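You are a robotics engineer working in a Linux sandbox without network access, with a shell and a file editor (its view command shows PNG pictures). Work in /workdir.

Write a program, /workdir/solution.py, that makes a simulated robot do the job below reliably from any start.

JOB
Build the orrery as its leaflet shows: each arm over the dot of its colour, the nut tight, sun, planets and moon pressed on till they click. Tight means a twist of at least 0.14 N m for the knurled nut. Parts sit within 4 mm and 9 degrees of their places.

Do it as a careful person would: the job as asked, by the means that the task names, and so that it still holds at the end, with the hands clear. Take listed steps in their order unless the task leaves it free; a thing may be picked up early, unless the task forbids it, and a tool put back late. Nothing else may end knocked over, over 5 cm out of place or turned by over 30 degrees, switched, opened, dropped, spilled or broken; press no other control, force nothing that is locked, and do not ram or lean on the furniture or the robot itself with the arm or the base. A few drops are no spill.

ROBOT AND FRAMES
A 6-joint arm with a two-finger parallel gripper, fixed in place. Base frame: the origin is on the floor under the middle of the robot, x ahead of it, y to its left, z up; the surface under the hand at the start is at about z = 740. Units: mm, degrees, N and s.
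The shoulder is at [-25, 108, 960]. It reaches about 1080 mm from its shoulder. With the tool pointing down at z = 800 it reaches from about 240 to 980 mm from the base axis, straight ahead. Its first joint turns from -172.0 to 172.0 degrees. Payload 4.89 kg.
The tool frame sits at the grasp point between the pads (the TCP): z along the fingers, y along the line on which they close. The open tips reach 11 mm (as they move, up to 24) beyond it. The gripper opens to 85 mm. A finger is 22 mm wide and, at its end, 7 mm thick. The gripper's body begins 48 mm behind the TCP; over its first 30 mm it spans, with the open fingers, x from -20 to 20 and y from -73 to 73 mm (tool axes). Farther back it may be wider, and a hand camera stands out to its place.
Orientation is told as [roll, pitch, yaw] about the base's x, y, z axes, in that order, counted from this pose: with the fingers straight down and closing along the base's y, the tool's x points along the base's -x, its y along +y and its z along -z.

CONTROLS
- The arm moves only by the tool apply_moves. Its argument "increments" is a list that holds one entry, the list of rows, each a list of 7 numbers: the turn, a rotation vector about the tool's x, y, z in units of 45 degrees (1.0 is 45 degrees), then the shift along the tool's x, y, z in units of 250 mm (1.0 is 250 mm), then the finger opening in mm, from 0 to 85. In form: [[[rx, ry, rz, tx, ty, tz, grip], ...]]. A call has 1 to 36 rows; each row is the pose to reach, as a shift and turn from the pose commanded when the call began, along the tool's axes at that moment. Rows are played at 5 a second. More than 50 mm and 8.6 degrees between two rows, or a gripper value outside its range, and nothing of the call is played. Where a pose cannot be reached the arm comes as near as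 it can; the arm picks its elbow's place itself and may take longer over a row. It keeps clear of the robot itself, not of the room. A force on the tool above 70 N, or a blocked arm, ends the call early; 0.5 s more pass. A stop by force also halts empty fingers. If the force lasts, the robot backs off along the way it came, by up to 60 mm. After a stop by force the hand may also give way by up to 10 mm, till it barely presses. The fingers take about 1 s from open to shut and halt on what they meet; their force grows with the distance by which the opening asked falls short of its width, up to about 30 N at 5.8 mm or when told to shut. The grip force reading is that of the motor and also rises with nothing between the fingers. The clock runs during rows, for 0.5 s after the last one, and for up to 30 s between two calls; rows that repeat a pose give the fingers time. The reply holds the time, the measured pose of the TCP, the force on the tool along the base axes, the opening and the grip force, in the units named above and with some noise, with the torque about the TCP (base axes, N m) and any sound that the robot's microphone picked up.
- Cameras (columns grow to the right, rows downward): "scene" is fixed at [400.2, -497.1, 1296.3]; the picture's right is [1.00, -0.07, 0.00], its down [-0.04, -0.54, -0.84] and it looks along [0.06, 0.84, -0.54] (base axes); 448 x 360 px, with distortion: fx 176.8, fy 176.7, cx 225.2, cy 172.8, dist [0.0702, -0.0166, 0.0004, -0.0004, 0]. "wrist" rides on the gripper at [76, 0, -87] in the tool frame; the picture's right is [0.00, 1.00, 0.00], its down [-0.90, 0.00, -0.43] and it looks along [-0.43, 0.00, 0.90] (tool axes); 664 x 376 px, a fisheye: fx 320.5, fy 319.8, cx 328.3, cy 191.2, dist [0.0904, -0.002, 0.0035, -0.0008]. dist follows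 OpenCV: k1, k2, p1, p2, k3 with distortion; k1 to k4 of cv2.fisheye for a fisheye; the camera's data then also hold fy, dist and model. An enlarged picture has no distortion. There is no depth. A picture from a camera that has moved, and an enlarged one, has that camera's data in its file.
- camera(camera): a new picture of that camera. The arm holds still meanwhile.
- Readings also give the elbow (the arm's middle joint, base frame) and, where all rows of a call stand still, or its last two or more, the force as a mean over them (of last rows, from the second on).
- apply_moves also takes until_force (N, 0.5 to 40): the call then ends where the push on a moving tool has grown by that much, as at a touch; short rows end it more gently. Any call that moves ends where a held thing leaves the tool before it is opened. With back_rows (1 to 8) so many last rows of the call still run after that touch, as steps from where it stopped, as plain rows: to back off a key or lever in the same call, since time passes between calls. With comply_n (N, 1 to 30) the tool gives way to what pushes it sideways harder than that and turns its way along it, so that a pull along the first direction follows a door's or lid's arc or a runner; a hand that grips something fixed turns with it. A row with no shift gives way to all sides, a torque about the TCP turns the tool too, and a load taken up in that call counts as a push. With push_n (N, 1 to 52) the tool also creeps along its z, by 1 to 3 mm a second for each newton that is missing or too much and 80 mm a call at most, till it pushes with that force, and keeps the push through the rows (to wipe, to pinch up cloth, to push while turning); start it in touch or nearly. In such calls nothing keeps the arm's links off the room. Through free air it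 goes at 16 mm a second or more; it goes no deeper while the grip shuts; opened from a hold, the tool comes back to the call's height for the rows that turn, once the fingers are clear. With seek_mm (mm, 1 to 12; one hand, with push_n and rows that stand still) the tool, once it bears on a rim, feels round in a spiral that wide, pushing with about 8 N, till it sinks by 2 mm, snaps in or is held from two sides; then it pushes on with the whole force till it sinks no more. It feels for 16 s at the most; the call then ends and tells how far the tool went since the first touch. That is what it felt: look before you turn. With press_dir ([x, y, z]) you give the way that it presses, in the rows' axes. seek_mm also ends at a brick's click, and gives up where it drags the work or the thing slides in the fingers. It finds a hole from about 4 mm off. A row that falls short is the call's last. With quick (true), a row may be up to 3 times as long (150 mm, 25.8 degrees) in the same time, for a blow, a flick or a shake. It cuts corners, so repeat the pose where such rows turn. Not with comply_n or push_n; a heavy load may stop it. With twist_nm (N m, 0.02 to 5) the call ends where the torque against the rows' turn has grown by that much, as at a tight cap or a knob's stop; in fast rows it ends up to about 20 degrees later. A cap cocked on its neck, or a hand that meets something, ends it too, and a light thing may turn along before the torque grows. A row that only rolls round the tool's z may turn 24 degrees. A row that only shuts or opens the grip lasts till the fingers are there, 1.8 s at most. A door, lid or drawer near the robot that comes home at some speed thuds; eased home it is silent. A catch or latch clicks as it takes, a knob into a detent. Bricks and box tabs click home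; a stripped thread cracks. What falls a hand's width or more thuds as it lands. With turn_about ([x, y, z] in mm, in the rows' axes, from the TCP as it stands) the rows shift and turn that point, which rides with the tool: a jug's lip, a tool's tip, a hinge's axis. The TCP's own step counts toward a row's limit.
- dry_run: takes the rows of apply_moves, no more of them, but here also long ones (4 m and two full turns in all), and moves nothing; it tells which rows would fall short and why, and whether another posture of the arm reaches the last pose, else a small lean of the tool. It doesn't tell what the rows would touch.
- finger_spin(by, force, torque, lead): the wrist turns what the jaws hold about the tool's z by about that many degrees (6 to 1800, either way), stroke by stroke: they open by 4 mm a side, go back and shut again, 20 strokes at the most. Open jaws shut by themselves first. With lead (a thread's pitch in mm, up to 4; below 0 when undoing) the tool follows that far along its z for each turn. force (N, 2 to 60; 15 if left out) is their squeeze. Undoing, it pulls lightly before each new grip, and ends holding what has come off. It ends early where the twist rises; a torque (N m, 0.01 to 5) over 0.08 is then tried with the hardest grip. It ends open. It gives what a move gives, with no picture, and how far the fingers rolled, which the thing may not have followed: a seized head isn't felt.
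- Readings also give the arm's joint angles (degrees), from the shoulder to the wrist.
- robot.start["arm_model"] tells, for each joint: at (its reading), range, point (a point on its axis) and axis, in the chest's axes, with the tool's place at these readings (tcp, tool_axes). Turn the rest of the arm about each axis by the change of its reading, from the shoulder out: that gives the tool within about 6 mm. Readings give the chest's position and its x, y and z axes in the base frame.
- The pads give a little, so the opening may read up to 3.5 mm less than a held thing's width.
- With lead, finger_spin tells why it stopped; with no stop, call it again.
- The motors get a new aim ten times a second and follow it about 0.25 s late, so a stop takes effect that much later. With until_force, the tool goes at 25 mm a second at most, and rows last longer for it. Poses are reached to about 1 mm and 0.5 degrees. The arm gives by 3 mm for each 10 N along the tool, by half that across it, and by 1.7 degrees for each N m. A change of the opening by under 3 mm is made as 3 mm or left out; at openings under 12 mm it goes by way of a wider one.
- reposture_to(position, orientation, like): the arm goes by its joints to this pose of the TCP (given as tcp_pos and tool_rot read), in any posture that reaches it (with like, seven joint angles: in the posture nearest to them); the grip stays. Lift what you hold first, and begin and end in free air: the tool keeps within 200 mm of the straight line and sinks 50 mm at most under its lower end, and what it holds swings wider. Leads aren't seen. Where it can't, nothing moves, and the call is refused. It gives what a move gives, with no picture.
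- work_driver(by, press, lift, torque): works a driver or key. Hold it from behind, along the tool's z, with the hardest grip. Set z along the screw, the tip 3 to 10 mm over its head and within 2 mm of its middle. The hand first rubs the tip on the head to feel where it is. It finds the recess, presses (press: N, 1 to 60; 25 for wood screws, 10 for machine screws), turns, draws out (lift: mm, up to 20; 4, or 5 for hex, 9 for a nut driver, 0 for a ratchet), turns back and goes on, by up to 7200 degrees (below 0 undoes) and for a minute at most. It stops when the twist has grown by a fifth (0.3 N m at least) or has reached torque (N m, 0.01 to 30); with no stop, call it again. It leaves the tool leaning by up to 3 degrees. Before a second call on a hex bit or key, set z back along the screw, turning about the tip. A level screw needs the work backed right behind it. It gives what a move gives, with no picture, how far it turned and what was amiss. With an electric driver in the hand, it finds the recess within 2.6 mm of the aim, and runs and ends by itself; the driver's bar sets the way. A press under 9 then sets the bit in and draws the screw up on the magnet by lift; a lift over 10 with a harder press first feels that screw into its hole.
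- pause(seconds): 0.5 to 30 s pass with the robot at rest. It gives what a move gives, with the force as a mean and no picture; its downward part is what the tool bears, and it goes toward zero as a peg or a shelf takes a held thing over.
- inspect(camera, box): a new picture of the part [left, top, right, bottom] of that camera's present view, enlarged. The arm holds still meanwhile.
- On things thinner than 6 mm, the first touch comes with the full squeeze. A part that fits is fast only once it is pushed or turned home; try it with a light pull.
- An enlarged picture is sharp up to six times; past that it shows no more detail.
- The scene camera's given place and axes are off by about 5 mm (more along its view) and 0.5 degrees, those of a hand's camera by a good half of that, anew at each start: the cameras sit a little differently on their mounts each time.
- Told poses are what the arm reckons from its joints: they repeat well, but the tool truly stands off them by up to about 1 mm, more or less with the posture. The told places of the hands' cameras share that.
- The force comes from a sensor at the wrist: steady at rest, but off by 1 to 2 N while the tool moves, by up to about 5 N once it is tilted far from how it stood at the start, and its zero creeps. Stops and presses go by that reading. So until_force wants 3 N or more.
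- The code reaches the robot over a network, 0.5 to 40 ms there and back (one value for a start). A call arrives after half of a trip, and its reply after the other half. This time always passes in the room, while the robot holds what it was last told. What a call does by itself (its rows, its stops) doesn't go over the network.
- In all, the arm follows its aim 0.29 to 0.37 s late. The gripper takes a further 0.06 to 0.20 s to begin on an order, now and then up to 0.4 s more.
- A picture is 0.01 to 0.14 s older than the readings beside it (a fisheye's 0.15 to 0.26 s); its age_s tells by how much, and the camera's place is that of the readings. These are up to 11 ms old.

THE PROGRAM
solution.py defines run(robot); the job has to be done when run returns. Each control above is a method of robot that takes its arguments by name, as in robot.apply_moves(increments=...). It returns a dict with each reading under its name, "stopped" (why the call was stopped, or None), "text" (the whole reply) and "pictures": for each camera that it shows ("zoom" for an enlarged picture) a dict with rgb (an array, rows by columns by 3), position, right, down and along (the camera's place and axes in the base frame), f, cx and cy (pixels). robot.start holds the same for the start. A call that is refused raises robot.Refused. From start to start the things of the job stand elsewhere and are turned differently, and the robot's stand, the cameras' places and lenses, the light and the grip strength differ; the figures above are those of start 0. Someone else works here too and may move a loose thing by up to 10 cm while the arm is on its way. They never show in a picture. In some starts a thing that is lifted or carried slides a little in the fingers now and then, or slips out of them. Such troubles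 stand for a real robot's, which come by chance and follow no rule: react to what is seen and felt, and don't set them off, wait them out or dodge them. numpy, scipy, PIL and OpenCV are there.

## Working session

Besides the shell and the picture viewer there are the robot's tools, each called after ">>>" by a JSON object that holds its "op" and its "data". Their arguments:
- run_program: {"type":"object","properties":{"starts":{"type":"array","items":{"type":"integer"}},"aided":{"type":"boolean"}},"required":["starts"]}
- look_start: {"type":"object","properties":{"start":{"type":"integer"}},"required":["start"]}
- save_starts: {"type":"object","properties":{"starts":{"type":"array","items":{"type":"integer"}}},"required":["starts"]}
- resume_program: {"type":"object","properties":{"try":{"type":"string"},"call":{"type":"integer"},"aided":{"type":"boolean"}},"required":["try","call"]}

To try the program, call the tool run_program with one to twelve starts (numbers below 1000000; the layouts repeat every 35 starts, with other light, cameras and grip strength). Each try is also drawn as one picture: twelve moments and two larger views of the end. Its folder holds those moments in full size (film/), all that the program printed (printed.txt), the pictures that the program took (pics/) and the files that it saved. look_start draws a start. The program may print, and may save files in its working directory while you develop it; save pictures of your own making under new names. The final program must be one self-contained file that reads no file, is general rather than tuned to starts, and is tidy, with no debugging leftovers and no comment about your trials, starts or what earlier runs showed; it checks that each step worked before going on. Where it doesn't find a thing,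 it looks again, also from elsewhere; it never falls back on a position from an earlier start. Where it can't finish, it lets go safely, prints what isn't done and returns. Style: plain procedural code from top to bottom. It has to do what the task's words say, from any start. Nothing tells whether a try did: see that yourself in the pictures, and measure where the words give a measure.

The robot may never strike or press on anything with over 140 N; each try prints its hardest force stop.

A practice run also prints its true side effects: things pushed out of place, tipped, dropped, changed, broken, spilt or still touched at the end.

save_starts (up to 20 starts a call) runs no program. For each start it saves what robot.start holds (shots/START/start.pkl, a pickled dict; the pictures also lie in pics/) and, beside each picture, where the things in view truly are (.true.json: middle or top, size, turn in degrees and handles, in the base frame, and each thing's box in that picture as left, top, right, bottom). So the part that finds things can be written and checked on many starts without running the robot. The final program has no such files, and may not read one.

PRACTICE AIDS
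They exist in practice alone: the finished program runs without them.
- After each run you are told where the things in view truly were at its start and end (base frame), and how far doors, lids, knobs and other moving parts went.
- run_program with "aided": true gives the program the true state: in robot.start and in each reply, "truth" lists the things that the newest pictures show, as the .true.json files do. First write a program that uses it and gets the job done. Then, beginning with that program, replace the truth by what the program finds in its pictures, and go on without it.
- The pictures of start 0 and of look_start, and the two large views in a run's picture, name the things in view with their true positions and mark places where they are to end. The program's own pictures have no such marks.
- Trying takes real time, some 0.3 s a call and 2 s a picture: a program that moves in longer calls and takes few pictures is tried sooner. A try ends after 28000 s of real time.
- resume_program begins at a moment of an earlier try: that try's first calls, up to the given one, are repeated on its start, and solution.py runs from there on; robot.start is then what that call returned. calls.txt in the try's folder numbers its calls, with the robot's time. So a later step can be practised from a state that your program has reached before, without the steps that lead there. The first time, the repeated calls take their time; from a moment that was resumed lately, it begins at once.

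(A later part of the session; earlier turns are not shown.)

```bash
cd /workdir && wc -l src/*.py solution.py && cat src/k_grip.py
```

```text
    40 src/a_head.py
    47 src/b_geom.py
   133 src/c_arm.py
    95 src/d_cam.py
   228 src/e_fit.py
   106 src/f_base.py
   268 src/g_parts.py
   214 src/g_qfallen.py
   178 src/h_map.py
    94 src/i_move.py
   243 src/j_find.py
   255 src/k_grip.py
   315 src/l_mount.py
    64 src/y_begin.py
  2250 solution.py
  4530 total
# ---------------------------------------------------------------- taking and setting down
# A grasp has the tool's pose, how far short of it the hand may stop (leeway), the width between the pads,
# the least that this may come to, the opening beforehand, and a cost.

def ring_grasp(part, at, yaw, lean):
    """An arm is taken by the hub with one finger over its bar, the gear and the nut by the rim."""
    R, slope = tool_frame(yaw, lean), np.radians(abs(lean))
    offset = 7.0 if (part.kind == "gear" and lean) or (part.kind == "arm" and abs(lean) > 30) else 0.0
    tips = 5.2 + 2.5 * np.tan(slope) + offset / 12 if part.kind == "arm" else 2.0 + (11 - offset) * np.sin(slope)
    p = at_height(at, rest_level(at[2]) + tips) + R[:, 0] * np.sign(lean) * offset - R[:, 2] * tip_reach(part.width)
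    return Record(p=p, R=R, width=part.width, least=part.width, cost=abs(lean) / 40, leeway=2.5)


def ball_grasp(part, at, axes, yaw, lean, inset=11.0, deepest=8.0):
    """The pads on the ball, at most inset from their lower long edge, with the fingers just clear of the ground."""
    R, cos, sin = tool_frame(yaw, lean), np.cos(np.radians(lean)), abs(np.sin(np.radians(lean)))
    room = at[2] - rest_level(cloud(part, at, axes)[:, 2].min()) - 1.3
    inset = min(inset, room / (cos + sin)) if lean else inset
    deep = min((room - inset * sin) / cos, 0.8 * part.radius, deepest)
    p = at + R[:, 2] * (deep - tip_reach(part.width)) + R[:, 0] * np.copysign(11 - inset, lean)
    cost = abs(lean) / 40 + max(0.0, 4 - min(deep, inset, 22 - inset))
    return Record(p=p, R=R, width=part.width, least=part.width, cost=cost, leeway=max(deep / cos - 0.5, 2.5))


def loose_grasp(part, at, axes, yaw, lean, inset):
    """A grasp round a lying sphere and whatever of its sleeve comes between the pads. It may turn as they shut."""
    grasp = ball_grasp(part, at, axes, yaw, lean, inset)
    x, y, _ = ((cloud(part, at, axes) - grasp.p) @ grasp.R).T
    low, high = min(y[np.abs(x) < 12].min(), -part.radius), max(y[np.abs(x) < 12].max(), part.radius)
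    deeper = tip_reach(grasp.width) - tip_reach(min(high - low, grasp.width))
    grasp.p = grasp.p + grasp.R @ [0, (low + high) / 2, deeper]
    grasp.width, grasp.least = high - low, 2 * part.radius
    grasp.cost += min(abs(wrapped(yaw - bearing(axes[:, 2]), 180)) / 15, 3.5) + 0.5 * (inset != 11)
    return grasp


def tilt_of(axes):
    return angle_between(axes[:, 2], UP)


def is_lying(part, axes):
    return tilt_of(axes) > (20 if part.kind == "sphere" else 7)


def tilted(part, axes, R, tilt):
    """The axes of a part in a tool with orientation R, turned the least way to this tilt. An arm's bar comes level."""
    if part.kind == "arm":
        axes = swing(axes[:, 0], at_height(axes[:, 0], 0)) @ axes
    hinge = np.cross(axes[:, 2], UP) if tilt_of(axes) < 160 else -R[:, 1]
    return turn(hinge, tilt_of(axes) - tilt) @ axes


def rest_level(z):
    """The height of what a thing rests on, given its lowest point as measured."""
    return TABLE if z < TABLE + 2.5 else z


def firm_grasps(part, at, axes):
    """The grasps that are good for mounting an upright part."""
    if part.kind == "arm":
        return [ring_grasp(part, at, bearing(axes[:, 0]) + side, lean)
                for side in (90, -90) for lean in (0, 12, -12, 24, -24)]
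    if part.kind == "sphere":
        return [ball_grasp(part, at, axes, yaw, lean) for yaw in range(0, 360, 15) for lean in (0, 18, -18, -32, -42)]
    return [ring_grasp(part, at, yaw, lean) for yaw in range(0, 360, 15) for lean in (0, 18, -18, -32)]


def all_grasps(part, at, axes):
    """The grasps that are good for moving a part to another place. Those askew of an arm's bar reach farther out."""
    grasps = []
    if part.kind != "sphere" and is_lying(part, axes):
        return grasps
    if part.kind == "arm":
        for askew in (-28, -20, -12, -5, 5, 12, 20, 28):
            for side, lean in ((90, 35), (90, -35), (-90, 35), (-90, -35)):
                grasps.append(ring_grasp(part, at, bearing(axes[:, 0]) + side + askew, lean))
                grasps[-1].cost += 4 + abs(askew) / 2
    if part.kind == "sphere" and not is_lying(part, axes):
        grasps = [ball_grasp(part, at, axes, yaw, lean, inset, deepest) for yaw in range(0, 360, 15)
                  for lean in (0, 18, -18, -32, 35) for inset, deepest in ((4, 8), (18, 8), (4, 2.5), (11, 2.5))]
        for grasp in grasps:
            grasp.cost += 1.0
    if part.kind != "sphere" or not 20 < tilt_of(axes) < 160:
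        return grasps + firm_grasps(part, at, axes)
    ways = ((0, 11), (0, 5), (0, 17), (15, 11), (-15, 11), (30, 11), (-30, 11), (45, 11), (-42, 11))
    return [loose_grasp(part, at, axes, bearing(axes[:, 2]) + off, lean, inset)
            for off in range(0, 360, 15) for lean, inset in ways]


def leaning_grasps(part, at, axes):
    """Grasps of a lying sphere from which the hand can turn it upright, or on its side if it is upside down."""
    grasps, tilt = [], 75.0 if tilt_of(axes) > 120 else 0.0
    for yaw in range(0, 360, 30) if tilt_of(axes) > 168 else [bearing(axes[:, 2])]:
        for final in (38, 30, 45):
            lean = tilt_of(axes) - tilt - final
            grasps.append(ball_grasp(part, at, axes, yaw, lean))
            grasps[-1].cost += abs(final - 38) / 20 - abs(lean) / 40
            grasps[-1].tilt = tilt
    return grasps


def handles(part, at, axes):
    """Where a ring can be pinched: the line or spot between the pads, the width there and the way of closing."""
    drums = [(0, 0, 6 if part.kind == "gear" else 12, part.width)]
    if part.kind == "arm":
        drums += [(x, part.collar - 3, part.collar, 2 * COLLAR_RADIUS) for x in part.posts]
        drums += [(x, z, z + 6, 2 * POST_RADIUS)
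                  for x in part.posts for z in np.linspace(13, part.collar - 16, 3) if z > 12]
        for x in np.linspace(28, part.reach - 25, 3):
            core = at + np.linspace([x - 5, 0, 2], [x + 5, 0, 2], 7) @ axes.T
            for i, width in ((1, 8.0), (2, BAR_HEIGHT)):
                yield from ((core, width, sign * axes[:, i]) for sign in (1, -1))
    for x, low, high, width in drums:
        core = at + np.linspace([x, 0, low], [x, 0, high], 7) @ axes.T
        yield from ((core, width, closing) for closing in heading(np.arange(0, 360, 15)) @ axes.T)
        if high - low > 10:
            yield from ((core[[3]], high - low, closing) for closing in (axes[:, 2], -axes[:, 2]))


def pinches(points, core, width, R, up):
    """Places for the tool, with a cost, where its pads close on core and its fingers clear the rest of points.

    The fingers also clear the table, both now and once the part is turned so that up points upwards.
    """
    boxes, reach = np.array(hand_boxes(width + 1.5) + hand_boxes(width + 12)), tip_reach(width)
    corners = np.array([[x, y * (width / 2 + 9), 0] for x in (11, -11) for y in (1, -1)]) @ R.T
    for aside in (0, 3, -3, 6, -6, 8.5, -8.5, 11, -11):
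        end = core.mean(0) + R[:, 0] * aside
        room = min((((end + corners) @ normal).min() - floor - 1.1) / -(R[:, 2] @ normal)
                   for normal, floor in ((UP, TABLE), (up, (points @ up).min())))
        for deep in (deep for deep in (min(room, 8), 5.5, 3.3, 1) if 0.9 < deep <= room):
            p = end + R[:, 2] * (deep - reach)
            x, _, z = ((core - p) @ R).T
            cover = np.mean((np.abs(x) < 9.2) & (z < reach - 1.8))
            if cover > 0.4:
                local = (points - p) @ R
                local[:, 1] = np.abs(local[:, 1])
                inside = (local[:, None] > boxes[:, 0] - [1, 0, 0]) & (local[:, None] < boxes[:, 1] + 1)
                if not inside.all(-1).any():
                    yield 2 * (1 - cover) + abs(aside) / 12 + (8 - deep) / 5, p
                    break


def righting_grasps(part, at, axes):
    """Grasps of a fallen ring, each with the least tilt at which the hand can leave it on the table.

    From a small tilt it falls flat by itself; else it is laid on its side for the next grasp.
    """
    points, grasps = cloud(part, at, axes), []
    tilts = (0, 12, 24, 95) if part.kind == "arm" else (0, 15, 30, 45, 90)
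    for core, width, closing in handles(part, at, axes):
        near = points[length(points - core.mean(0)) < 75]
        for lean in (0, 15, -15, 30, -30, 45, -45) if abs(closing[2]) < 0.45 else ():
            ahead = turn(closing, lean) @ unit(closing * closing[2] - UP)
            R = np.c_[np.cross(closing, ahead), closing, ahead]
            for tilt in tilts:
                up = UP @ tilted(part, axes, R, tilt) @ axes.T
                places = list(pinches(np.vstack([near, points[(points @ up).argmin()]]), core, width, R, up)
                              if -ahead @ up > 0.67 and abs(closing @ up) < 0.4 else ())
                if places:
                    cost, p = min(places, key=lambda place: place[0])
                    cost += tilt / 10 + abs(lean) / 40 + 3 * abs(closing[2]) + 1.0 * (width < 13)
                    grasps.append(Record(p=p, R=R, width=width, least=width, tilt=tilt, cost=cost, leeway=2.5))
                    break
    return grasps


def best_grasp(part, grasps, maps, more_cost=None):
    """The grasp that is freest of other things, or None if none is within reach."""
    rated = []
    for grasp in grasps:
        if within_reach(grasp.p, grasp.R):
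            grasp.cost += 5 * sum(length(p - grasp.p) < 15 and angle_between(R[:, 0], grasp.R[:, 0]) < 25
                                  for p, R in part.failed)
            costs = {}
            for spare, fee in ((11, 0.0), (6, 1.2)):
                hand = hand_shape(round(grasp.width), round(grasp.width + spare))
                costs[spare] = crowding(maps, grasp.p, grasp.R, hand) + fee
            spare = min(costs, key=costs.get)
            grasp.opening, grasp.cost = max(grasp.width + spare, 15), grasp.cost + costs[spare]
            rated.append(grasp)
    best = None
    for grasp in sorted(rated, key=lambda one: one.cost):
        if best is None or grasp.cost < best.cost:
            grasp.cost += more_cost(grasp) if more_cost else 0.0
            best = grasp if best is None or grasp.cost < best.cost else best
    return best if best and best.cost < np.inf else None


def take(part, grasp):
    print('take', part.name, 'cost %.1f lean %.0f' % (grasp.cost, angle_between(grasp.R[:, 2], -UP)), grasp.opening, grasp.p) #dbg
    part.failed.append((grasp.p, grasp.R))
    state.grip = grasp.opening
    approach(grasp.p, grasp.R, grasp.leeway)
    set_grip(0)
    print('width', state.width, grasp.width) #dbg
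    if not max(grasp.least - 4.5, 1.0) < state.width < grasp.width + 3.0:
        set_grip(grasp.opening)
        raise Trouble(f"the fingers did not close on the {part.name}")
    part.failed.pop()
    state.held, state.hold = part, (state.R.T @ (part.at - state.p), state.R.T @ part.axes)
    move(state.p + UP * 20, step=7)


def let_go():
    part = state.held
    part.at, part.axes = held_pose()
    state.held = None
    set_grip(state.width + 12)


def plan_setting_down(part, tilt, next_cost):
    """A free spot and a turn in which to set the held part down, so that it is easy to take next."""
    maps, axes, best = obstacles(part), tilted(part, held_pose()[1], state.R, tilt), Record(cost=np.inf)
    body = np.vstack([hand_shape(round(state.width), round(state.width + 12)), cloud(part, *state.hold)[::3]])
    roll = posture(*state.aim).joints[5]
    for i, spot in enumerate(free_spots(part, 42 if part.kind == "sphere" else 55)):
        for yaw in range(0, 360, 20):
            turned = turn(UP, yaw) @ axes
            at = on_table(part, spot, turned)
            p, R = pose_for(state.hold, at, turned)
            if within_reach(p, R):
                cost = 0.06 * i + abs(posture(p, R).joints[5] - roll) / 500 + crowding(maps, p + UP * 2, R, body)
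                if cost < best.cost:
                    cost += next_cost(at, turned) if next_cost else 0.0
                    best = Record(cost=cost, at=at, axes=turned) if cost < best.cost else best
        if best.cost < 0.06 * i + 0.8:
            break
    if best.cost == np.inf:
        raise Trouble(f"there is no room to set the {part.name} down")
    print('set down', part.name, 'cost %.1f' % best.cost, best.at) #dbg
    return best


def set_down(tilt, next_cost=None):
    """Sets the held part on a free spot of the table, with this tilt, and lets go of it."""
    part = state.held
    plan = plan_setting_down(part, tilt, next_cost)
    state.table[cells(plan.at)] = False
    approach(*pose_for(state.hold, plan.at + UP * 22, plan.axes))
    if part.kind == "sphere" and not tilt:
        see_held()
    axes = held_pose()[1]
    p, R = pose_for(state.hold, plan.at, swing(axes[:, 2], plan.axes[:, 2]) @ axes)
    if not reachable(p, R) or crowding(obstacles(part), p + UP * 2, R, hand_shape(round(state.width)), 0) > 3:
        p, R = pose_for(state.hold, on_table(part, plan.at, axes), axes)
    move(p + UP * 14, R)
    if move(p - UP * 16, R, step=2, until_force=3):
        raise Trouble("the table was not felt under the part")
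    print('touch', state.p - p) #dbg
    if state.p[2] > p[2] + (10 if tilt else 6):
        raise Trouble("something stands where the part was to be set down")
    let_go()
```

```bash
cd /workdir && tail -60 runs/063_start170/log.txt; ls runs/063_start170/pics | tail -40; cat m_foot2.py
```

```text
84 see black planet 0.82 [901.8 377.4 746.5] 83.00
84 take black planet cost 6.5 lean 45 35.21 [901.4 366.6 766.4]
87 width 23.60 24.21
88 LAY black planet [893.7 485.  748. ] 73.57
88 set down black planet cost 0.0 [640.4 262.4 748. ]
92 touch [ 0.7  0.2 -1.4]
99 see green planet 0.76 [829.4 106.1 749. ] 77.78
105 see orange planet 0.98 [855.4 479.9 753.9] 77.25
136 survey gear [701.4  77.4 740. ]
136 survey purple arm [472.4 466.4 740. ]
136 survey orange arm [433.4 534.4 740. ]
136 survey red arm [525.4 386.4 740. ]
136 survey blue arm [627.4 721.4 740. ]
136 survey green arm [669.4 602.4 740. ]
136 survey black arm [562.4 235.4 740. ]
136 survey nut [848.4 370.4 740. ]
136 survey black planet [640.4 262.4 746.3]
136 survey green planet [830.4 106.4 749. ]
136 survey moon [574.4 560.4 768.4]
136 survey blue planet [712.4 238.4 749.5]
136 survey red planet [940.4 206.4 747.2]
136 survey orange planet [856.4 482.4 753.5]
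136 survey purple planet [774.4 294.4 760.9]
136 survey sun [988.4 198.4 756.2]
141 see moon 0.37 [534.3 608.2 742.7] 149.82
141 see moon 0.33 [565.1 616.3 763.8] 51.02
141 see moon not there [574.4 560.4 768.4]
153 see moon 0.62 [702.1 423.9 751.3] 160.87
153 see moon 0.58 [668.5 465.6 762.8] 46.22
153 see moon not there [708.4 419.4 756.4]
158 see moon 0.41 [712.7 444.3 772.4] 0.00
158 see moon 0.49 [752.1 367.7 767.9] 99.94
158 see moon not there [722.4 404.4 745.4]
162 see moon 0.34 [518.3 590.1 736.4] 150.15
162 see moon not there [574.4 560.4 768.4]
167 see moon 0.97 [952.5 433.3 745.6] 87.62
167 ready? moon lying 1000.0 26.5
167 take moon cost 26.5 lean 30 32.84 [953.2 427.1 768. ]
169 short [-0.3 -0.3 12. ]
169 STOP [952.9 426.8 780. ] stopped in row 19: the force on the tool changed by as much as was asked; the commanded pose now lies on the row's line, as far along as the tool got [0.5, -0.5, -0.1]
170 Moon: the hand met something on its way down.
174 see moon 0.91 [952.5 433.4 745.8] 88.07
174 ready? moon lying 1000.0 26.3
174 take moon cost 26.3 lean 30 32.79 [953.1 427.2 768. ]
176 short [-0.3 -0.1  9.5]
176 STOP [952.8 427.1 777.5] stopped in row 19: the force on the tool changed by as much as was asked; the commanded pose now lies on the row's line, as far along as the tool got [0.9, 0.0, -0.8]
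177 Moon: the hand met something on its way down.
183 see moon 0.97 [952.4 433.1 745.5] 87.82
183 ready? moon lying 1000.0 29.0
183 take moon cost 29.0 lean 30 33.50 [950.1 427.1 768. ]
185 short [ 0.5  0.  14.8]
185 STOP [950.6 427.1 782.8] stopped in row 20: the force on the tool changed by as much as was asked; the commanded pose now lies on the row's line, as far along as the tool got [0.8, 0.4, -0.4]
186 Moon: the hand met something on its way down.
191 see moon 0.80 [952.6 433.3 745.4] 87.72
191 ready? moon lying 1000.0 31.8
191 take moon cost 31.8 lean 30 32.83 [953.3 427.2 768. ]
193 short [-0.2  0.   4. ]
193 STOP [953.1 427.2 772. ] stopped in row 20: the force on the tool changed by as much as was asked; the commanded pose now lies on the row's line, as far along as the tool got [0.5, -1.5, -0.1]
194 Moon: the hand met something on its way down.
194 Recovered moon False.
175_zoom.json
175_zoom.png
177_zoom.json
177_zoom.png
179_zoom.json
179_zoom.png
181_zoom.json
181_zoom.png
184_zoom.json
184_zoom.png
187_zoom.json
187_zoom.png
189_zoom.json
189_zoom.png
191_zoom.json
191_zoom.png
194_zoom.json
194_zoom.png
197_zoom.json
197_zoom.png
201_wrist.json
201_wrist.png
203_zoom.json
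203_zoom.png
205_zoom.json
205_zoom.png
209_wrist.json
209_wrist.png
212_zoom.json
212_zoom.png
215_zoom.json
215_zoom.png
219_wrist.json
219_wrist.png
221_zoom.json
221_zoom.png
224_zoom.json
224_zoom.png
228_wrist.json
228_wrist.png
_take = take
def take(part, grasp):
    try: _take(part, grasp)
    except Trouble:
        print('STOP', state.p, state.reply['stopped'], state.reply['ft_force']); wide_view()
        raise
def lay(part, s):
    E = list(front_edges(cv2.morphologyEx((state.clutter > TABLE + 50).astype(np.uint8), cv2.MORPH_OPEN, disc(4))))
    a, b, back = min(E, key=lambda e: length(((e[0] + e[1]) / 2)[:2] - state.base[:2]))
    locate(part)
    if not is_lying(part, part.axes): return False
    G = [loose_grasp(part, part.at, part.axes, bearing(part.axes[:, 2]) + off, 45, 11) for off in (90, 270)]
    g = best_grasp(part, G, obstacles(part))
    if not g or g.cost > 25: return False
    take(part, g)
    at, axes = held_pose()
    axes = turn(UP, bearing(back) - bearing(state.R[:, 2])) @ axes
    part.at = on_table(part, a + (b - a) * s - back * (0.55 * part.radius - 1), axes)
    p, R = pose_for(state.hold, part.at, axes)
    c = crowding(obstacles(part), p, R, hand_shape(round(state.width + 12))) if within_reach(p, R) else 999
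    print('LAY', part.name, part.at, c)
    if c > 50:
        set_down(tilt_of(axes)); return False
    approach(p + UP * 15 - back * 4, R)
    move(p - UP * 5 - back * 4, R, step=2, until_force=3)
    move(state.p + UP * 1.0); move(state.p + back * 7, step=2, until_force=3)
    let_go(); move(state.p + UP * 30 - back * 10)
    return True
def run(robot):
    begin(Spy(robot))
    find_base(); survey(); laid = []; spots = [0.5, 0.68, 0.86]
    for name in ('moon', 'red planet', 'blue planet', 'black planet', 'green planet', 'orange planet'):
        if len(laid) < 3:
            try:
                if lay(state.parts[name], spots[len(laid)]): laid.append(name)
            except Trouble as t: print('lay', t); free_hand()
    survey(); checkpoint()
    for name in reversed(laid):
        print('Recovered %s %s.' % (name, attempt(make_ready, state.parts[name], 4)))
    rise_to_survey()
```

```bash
cd /workdir && cat src/h_map.py src/i_move.py
```

```text
# ---------------------------------------------------------------- what stands in the way
# Maps hold, for each cell of the table, the height of what stands there, or 0.

CELL, MAP_CELLS = 2.0, 720
LEVELS = np.array([0, 4, 9, 14, 20, 26, 33, 41, 50, 60, 72, 86, 100, 115, 130, 150, 180, 220, 260, 300.0])
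LEAFLET_SLOPE, LEAFLET_DEPTH, LEAFLET_HEIGHT = 1.7, 180.0, 250.0
BASE_SHAPE = np.vstack([drum(BASE_RADIUS, TABLE, DIAL), drum(20, DIAL, SEAT), drum(3, SEAT, THREAD_TOP)])


def cells(points):
    index = np.clip(((points[..., :2] - state.corner) / CELL + 0.5).astype(int), 0, MAP_CELLS - 1)
    return index[..., 1], index[..., 0]


def cells_behind(view, labels):
    """For each level and cell, the label of the pixel that lies in line with it."""
    pixels = grid_pixels(view, level_grid(view.eye[:2] - 900, 900, CELL, TABLE))
    flat = cv2.remap(labels.astype(np.uint8), pixels, None, cv2.INTER_NEAREST)
    layers = []
    for scale in (view.eye[2] - TABLE) / (view.eye[2] - TABLE - LEVELS):
        offset = ((state.corner - view.eye[:2]) * scale + 900) / CELL
        layers.append(cv2.warpAffine(flat, np.c_[np.eye(2) * scale, offset], (MAP_CELLS, MAP_CELLS),
                                     flags=cv2.INTER_NEAREST | cv2.WARP_INVERSE_MAP))
    return np.array(layers)


def front_edges(tall):
    """The long straight edges of a map's tall cells that face the robot: their ends, and the way that lies behind."""
    filled, steps = cv2.morphologyEx(tall, cv2.MORPH_CLOSE, disc(12)), np.arange(0.0, 400.0, CELL)
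    for contour in cv2.findContours(tall, cv2.RETR_LIST, cv2.CHAIN_APPROX_NONE)[0]:
        corners = [at_height(state.corner + CELL * cell, TABLE) for cell in cv2.approxPolyDP(contour, 5, True)[:, 0]]
        for a, b in zip(corners, corners[1:] + corners[:1]):
            middle, back = (a + b) / 2, np.cross(b - a, UP)
            if length(back) > 120 and abs(wrapped(bearing(back) - bearing(middle - state.arm.origin))) < 50:
                halves = [middle + np.outer(steps, unit(end - middle)) for end in (a, b)]
                a, b = (half[int(filled[cells(half + 30 * unit(back))].cumprod().sum()) - 1] for half in halves)
                if 240 < length(b - a) < 560:
                    yield a, b, unit(back)


def leaflet_heights(views, heights):
    """How high the leaflets stand at least and at most. They lean back and overhang the table behind their foot."""
    grid = level_grid(state.corner, MAP_CELLS, CELL, TABLE)
    least, most = np.zeros_like(heights), np.full_like(heights, np.inf)
    for a, b, back in front_edges(cv2.morphologyEx((heights > 50).astype(np.uint8), cv2.MORPH_OPEN, disc(4))):
        face = np.vstack([np.linspace(a, b, 20) + depth * (back + LEAFLET_SLOPE * UP) for depth in (20, 40, 60)])
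        paper = likeness(tints_at(views, face), "white")
        if paper.sum() > 0.4 * len(paper):
            aside, depth = np.abs((grid - (a + b) / 2) @ unit(b - a)), (grid - a) @ back
            under = (aside < length(b - a) / 2 + 5) & (depth > -26) & (depth < LEAFLET_DEPTH)
            least[under] = np.maximum(least[under], np.minimum(LEAFLET_SLOPE * depth[under], LEAFLET_HEIGHT))
            most[under] = np.maximum(4 + 1.3 * LEAFLET_SLOPE * depth[under], 14)
    return least, most


def map_clutter(views):
    """Maps the bare table, and how high things may stand: up to where the views see past them to table or board."""
    state.corner = state.base[:2] - MAP_CELLS * CELL / 2
    empty, seen = np.zeros((2, len(LEVELS), MAP_CELLS, MAP_CELLS), np.uint8)
    views = [copy(view) for view in views]
    for view in views:
        tint, clear = tints(view), cv2.dilate(finger_mask(view), disc(6)) == 0
        table = (length(tint[..., :2]) < 0.085) & (tint[..., 2] > -0.75) & (tint[..., 2] < 0.42)
        board = (length((tint[..., :2] - [-0.06, -0.18]) / [0.2, 0.135]) < 1) & (tint[..., 2] > -0.8)
        table = cv2.morphologyEx(table.astype(np.uint8), cv2.MORPH_OPEN, disc(view.focal[0] / 90))
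        board = cv2.morphologyEx(board.astype(np.uint8), cv2.MORPH_OPEN, disc(view.focal[0] / 45))
        behind = cells_behind(view, clear * (1 + np.where(table, 2, board)))
        empty += behind >= np.where(LEVELS < 14, 3, 2)[:, None, None]
        seen += behind > 0
    solid = [empty[i] < (0.2 if level < 14 else 0.4) * seen[i] for i, level in enumerate(LEVELS[:-1])]
    heights = LEVELS[np.logical_and.accumulate(solid).sum(0)].astype(np.float32)
    heights = np.minimum(heights, 150 + CELL * cv2.distanceTransform((heights > 50).astype(np.uint8), cv2.DIST_L2, 3))
    heights = np.maximum(heights, cv2.morphologyEx(heights * (heights > 50), cv2.MORPH_CLOSE, disc(5)))
    least, most = leaflet_heights(views, heights)
    heights = np.maximum(heights, least)
    state.clutter, state.slopes = (TABLE + heights) * (heights > 0), TABLE + most
    state.table = empty[0] > 0.4 * seen[0]
    forget_clutter(BASE_SHAPE + at_height(state.base, 0))


def forget_clutter(points):
    """Takes a thing whose place is known off the map of the clutter."""
    under = np.zeros(state.clutter.shape, np.uint8)
    under[cells(points)] = 1
    under = cv2.dilate(under, disc(2)) > 0
    state.clutter[under], state.table[under] = 0, True


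def height_map(without=None, built=()):
    """The clutter, the base and the parts, but for one; those in built are taken as mounted.

    A leaflet counts as a wall, unless that one part lies at its foot.
    """
    heights = state.clutter.copy()
    if without and without.at is not None and state.slopes[cells(without.at)] < np.inf:
        heights = np.minimum(heights, state.slopes)
    clouds = [BASE_SHAPE + at_height(state.base, 0)]
    for part in state.parts.values():
        if part is not without and (part.mounted or part.name in built):
            clouds.append(cloud(part, *mounted_pose(part)))
        elif part is not without and part is not state.held and part.at is not None:
            clouds.append(cloud(part, part.at, part.axes))
    points = np.vstack(clouds)
    np.maximum.at(heights, cells(points), points[:, 2])
    return heights


def widened(heights, margin):
    grown = cv2.dilate(heights, disc(margin / CELL))
    return grown + 0.7 * margin * (grown > 0)


def link_heights(heights):
    """A map of how low the middle line of the arm's links may pass."""
    coarse = np.maximum(cv2.dilate(heights, np.ones((4, 4)))[2::4, 2::4], TABLE)
    profile = ((24, 62), (40, 50), (48, 40), (56, 25), (64, 5))
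    low = np.max([cv2.dilate(coarse, disc(out / CELL / 4)) + up for out, up in profile], 0)
    return low.repeat(4, 0).repeat(4, 1)


def obstacles(without=None, built=()):
    """Height maps for the links and, with ever wider margins, for the hand."""
    heights = height_map(without, built)
    return Record(links=link_heights(heights), touch=np.maximum(widened(heights, 1.5), TABLE + 0.9),
                  near=[widened(heights, margin) for margin in (4.0, 8.0, 16.0)])


def box_points(low, high, step):
    counts = (np.subtract(high, low) / step).astype(int) + 2
    points = np.stack(np.meshgrid(*map(np.linspace, low, high, counts)), -1).reshape(-1, 3)
    return points[np.any((points == low) | (points == high), 1)]


@lru_cache
def hand_shape(*widths):
    """Points on the hand in its own axes, with the fingers at each of these openings."""
    half = [box_points(low, high, 4.0 if i < 2 else 7.0)
            for width in widths for i, (low, high) in enumerate(hand_boxes(width))]
    half += [box_points([-22, 0, -88], [22, 56 + max(widths) / 4, -48], 7.0),
             box_points([40, 0, -124], [103, 17, -80], 7.0), box_points([-61, 0, -124], [-38, 18, -80], 7.0)]
    half = np.vstack(half)
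    return np.vstack([half, half * [1, -1, 1], drum(43, -200, -86)[::5]])


def link_depth(links, p, R):
    """How far the wrist and forearm dip into a map of link heights."""
    chain = posture(p, R).chain
    points = np.linspace(chain[:-1], chain[1:], 20)
    return (links[cells(points)] - points[..., 2]).max()


def crowding(maps, p, R, body, care=1.0):
    """How near the arm and the points of body (in the tool's axes) come to things; 10 or more is a touch."""
    points = p + body @ R.T
    where, cost = cells(points), (max(link_depth(maps.links, p, R), 0.0) / 3) ** 2
    for weight, heights in zip((10.0, 3.0 * care, care, 0.4 * care), [maps.touch] + maps.near):
        depth = np.clip(heights[where] - points[:, 2], 0, 40)
        cost += weight * (min(depth.max() * 3, 1) + depth.sum() / 2000)
    return cost


def free_spots(part, room):
    """Places of bare table with room for a part, within reach and clear of the finished orrery, the nearest first."""
    orrery = np.vstack([cloud(other, *mounted_pose(other)) for other in state.parts.values()])
    taken = np.zeros(state.clutter.shape, np.uint8)
    taken[cells(orrery)] = 1
    bare = state.table & (height_map(part) == 0) & (cv2.dilate(taken, disc(45 / CELL)) == 0)
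    free = CELL * cv2.distanceTransform(bare.astype(np.uint8), cv2.DIST_L2, 5)[::6, ::6]
    grid = level_grid(state.corner, MAP_CELLS, CELL, TABLE)[::6, ::6]
    reach, aside = length((grid - state.arm.origin)[..., :2]), length(grid[..., :2] - state.base[:2])
    points = grid[(free > room) & (reach > 400) & (reach < 860) & (aside > 170) & (aside < 450)]
    spots = []
    while len(points) and len(spots) < 30:
        spots.append(points[(length(points[:, :2] - part.at[:2]) + length(points[:, :2] - state.base[:2])).argmin()])
        points = points[length(points - spots[-1]) > 40]
    return spots


# ---------------------------------------------------------------- moving about
# A hold is the pose of a held part in the tool's axes.

def held_pose():
    return state.p + state.R @ state.hold[0], state.R @ state.hold[1]


def pose_for(hold, at, axes):
    """The tool's pose that gives a part, held so, this pose."""
    R = axes @ hold[1].T
    return at - R @ hold[0], R


def within_reach(p, R):
    """Whether the tool can come down to a pose from above."""
    return reachable(p, R, 10) and reachable(at_height(p, max(p[2] + 50, TABLE + 170)), R, 6)


def cruising_heights():
    """A map of how low the hand may pass. It leaves room for things that have been moved since they were seen."""
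    spread = 270 if any(part.mounted for part in state.parts.values() if part.kind == "arm") else 130
    floor = np.full(state.clutter.shape, TABLE + 105, np.float32)
    row, column = cells(state.base)
    cv2.circle(floor, (int(column), int(row)), int(spread / CELL), float(THREAD_TOP + 12), -1)
    return np.maximum(widened(height_map(), 22), floor)


def way_over(heights, body, p0, R0, p1, R1):
    """Poses that take body over a map from one pose to another, or to straight above it."""
    poses, links = straight_way(p0, R0, at_height(p1, p0[2]), R1, 32), link_heights(height_map()) + 15
    z = np.array([p[2] + (heights[cells(points)] - points[:, 2]).max()
                  for p, R in poses for points in [p + body @ R.T]])
    for _ in range(2):
        z += [np.clip(link_depth(links, at_height(p, height), R), 0, 40) for (p, R), height in zip(poses, z)]
    z[0], z[-1] = max(z[0], p0[2]), max(z[-1], p1[2])
    z = np.minimum(np.maximum.accumulate(z), np.maximum.accumulate(z[::-1])[::-1])
    rows = np.arange(len(z))
    z = (z - 30 * np.abs(rows - rows[:, None])).max(1)
    way = straight_way(p0, R0, at_height(p0, z[0]), R0, 25)[1:] if z[0] > p0[2] + 0.5 else []
    way += [(at_height(p, height), R) for (p, R), height in zip(poses[1:], z[1:])]
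    return way


def back_out():
    """Takes the hand out of a tight place, back along the later half of the flight that ended there."""
    back, state.flight = state.flight[len(state.flight) // 2:][::-1], []
    if back and length((back[0][0] - state.p)[:2]) < 40:
        for pose in back:
            move(*pose, until_force=5)
            if state.reply["stopped"]:
                break


def fly(p, R):
    """Takes the hand over all that is in the way to a pose, or to straight above it."""
    heights, body = cruising_heights(), hand_shape(round(state.width), round(state.width if state.held else state.grip))
    if state.held:
        body = np.vstack([body, cloud(state.held, *state.hold)])
    way = way_over(heights, body, *state.aim, p, R)
    if not all(reachable(*pose, 1) for pose in way):
        pan = pan_of((p + state.p) / 2)
        halfway = at_height(state.arm.origin + heading(pan) * 620, TABLE + 220)
        way = way_over(heights, body, *state.aim, halfway, tool_frame(pan))
        way += way_over(heights, body, *way[-1], p, R)
        if not all(reachable(*pose, 1) for pose in way):
            if not all(reachable(*pose, 1) for pose in way[:8]):
                back_out()
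            raise Trouble("the arm cannot get there")
    if not follow(way):
        back_out()
        raise Trouble("the arm was stopped on its way")
    state.flight = way


def approach(p, R, leeway=2.5):
    """Flies to above a pose and comes down to it, stopping at a touch."""
    fly(p, R)
    if length(state.p - p) > 1.6:
        move(p, R, step=10, until_force=5)
    print('short', state.p - p) if length(state.p - p) > 1.6 else 0 #dbg
    if length(state.p - p) > leeway:
        raise Trouble("the hand met something on its way down")


def go_to_see(point, distance, yaw, lean, raised):
    """Takes the camera to the view of a point that is nearest to the one asked and within reach."""
    for aside in (0, 25, -25, 50, -50, 90, -90):
        for slant in (lean, 0, -12, -24, 12, 24):
            pose = viewing_pose(point, distance, yaw + aside, slant, raised)
            if reachable(*pose, 15):
                return approach(*pose)
    raise Trouble("the camera cannot get there")
```

```bash
cd /workdir && python3 -c "
import cv2, numpy as np
ims=[cv2.imread(f'runs/063_start170/pics/{n}_wrist.png') for n in (201,209,219,228)]
m=np.vstack([np.hstack(ims[:2]),np.hstack(ims[2:])])
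cv2.imwrite('/tmp/m.png',m)"; tail -30 runs/063_start170/calls.txt | cut -c1-220
```

```text
167 338.1 s inspect
168 345.1 s apply_moves
169 353.0 s apply_moves
170 353.0 s camera
171 359.3 s apply_moves
172 359.3 s inspect
173 362.2 s apply_moves
174 362.2 s inspect
175 365.7 s apply_moves
176 373.7 s apply_moves
177 373.7 s camera
178 377.0 s apply_moves
179 378.2 s apply_moves
180 378.2 s inspect
181 381.1 s apply_moves
182 383.5 s apply_moves
183 383.5 s inspect
184 387.6 s apply_moves
185 395.8 s apply_moves
186 395.8 s camera
187 399.1 s apply_moves
188 399.1 s inspect
189 401.5 s apply_moves
190 403.9 s apply_moves
191 403.9 s inspect
192 410.6 s apply_moves
193 418.8 s apply_moves
194 418.8 s camera
195 425.9 s apply_moves
196 427.7 s apply_moves
```

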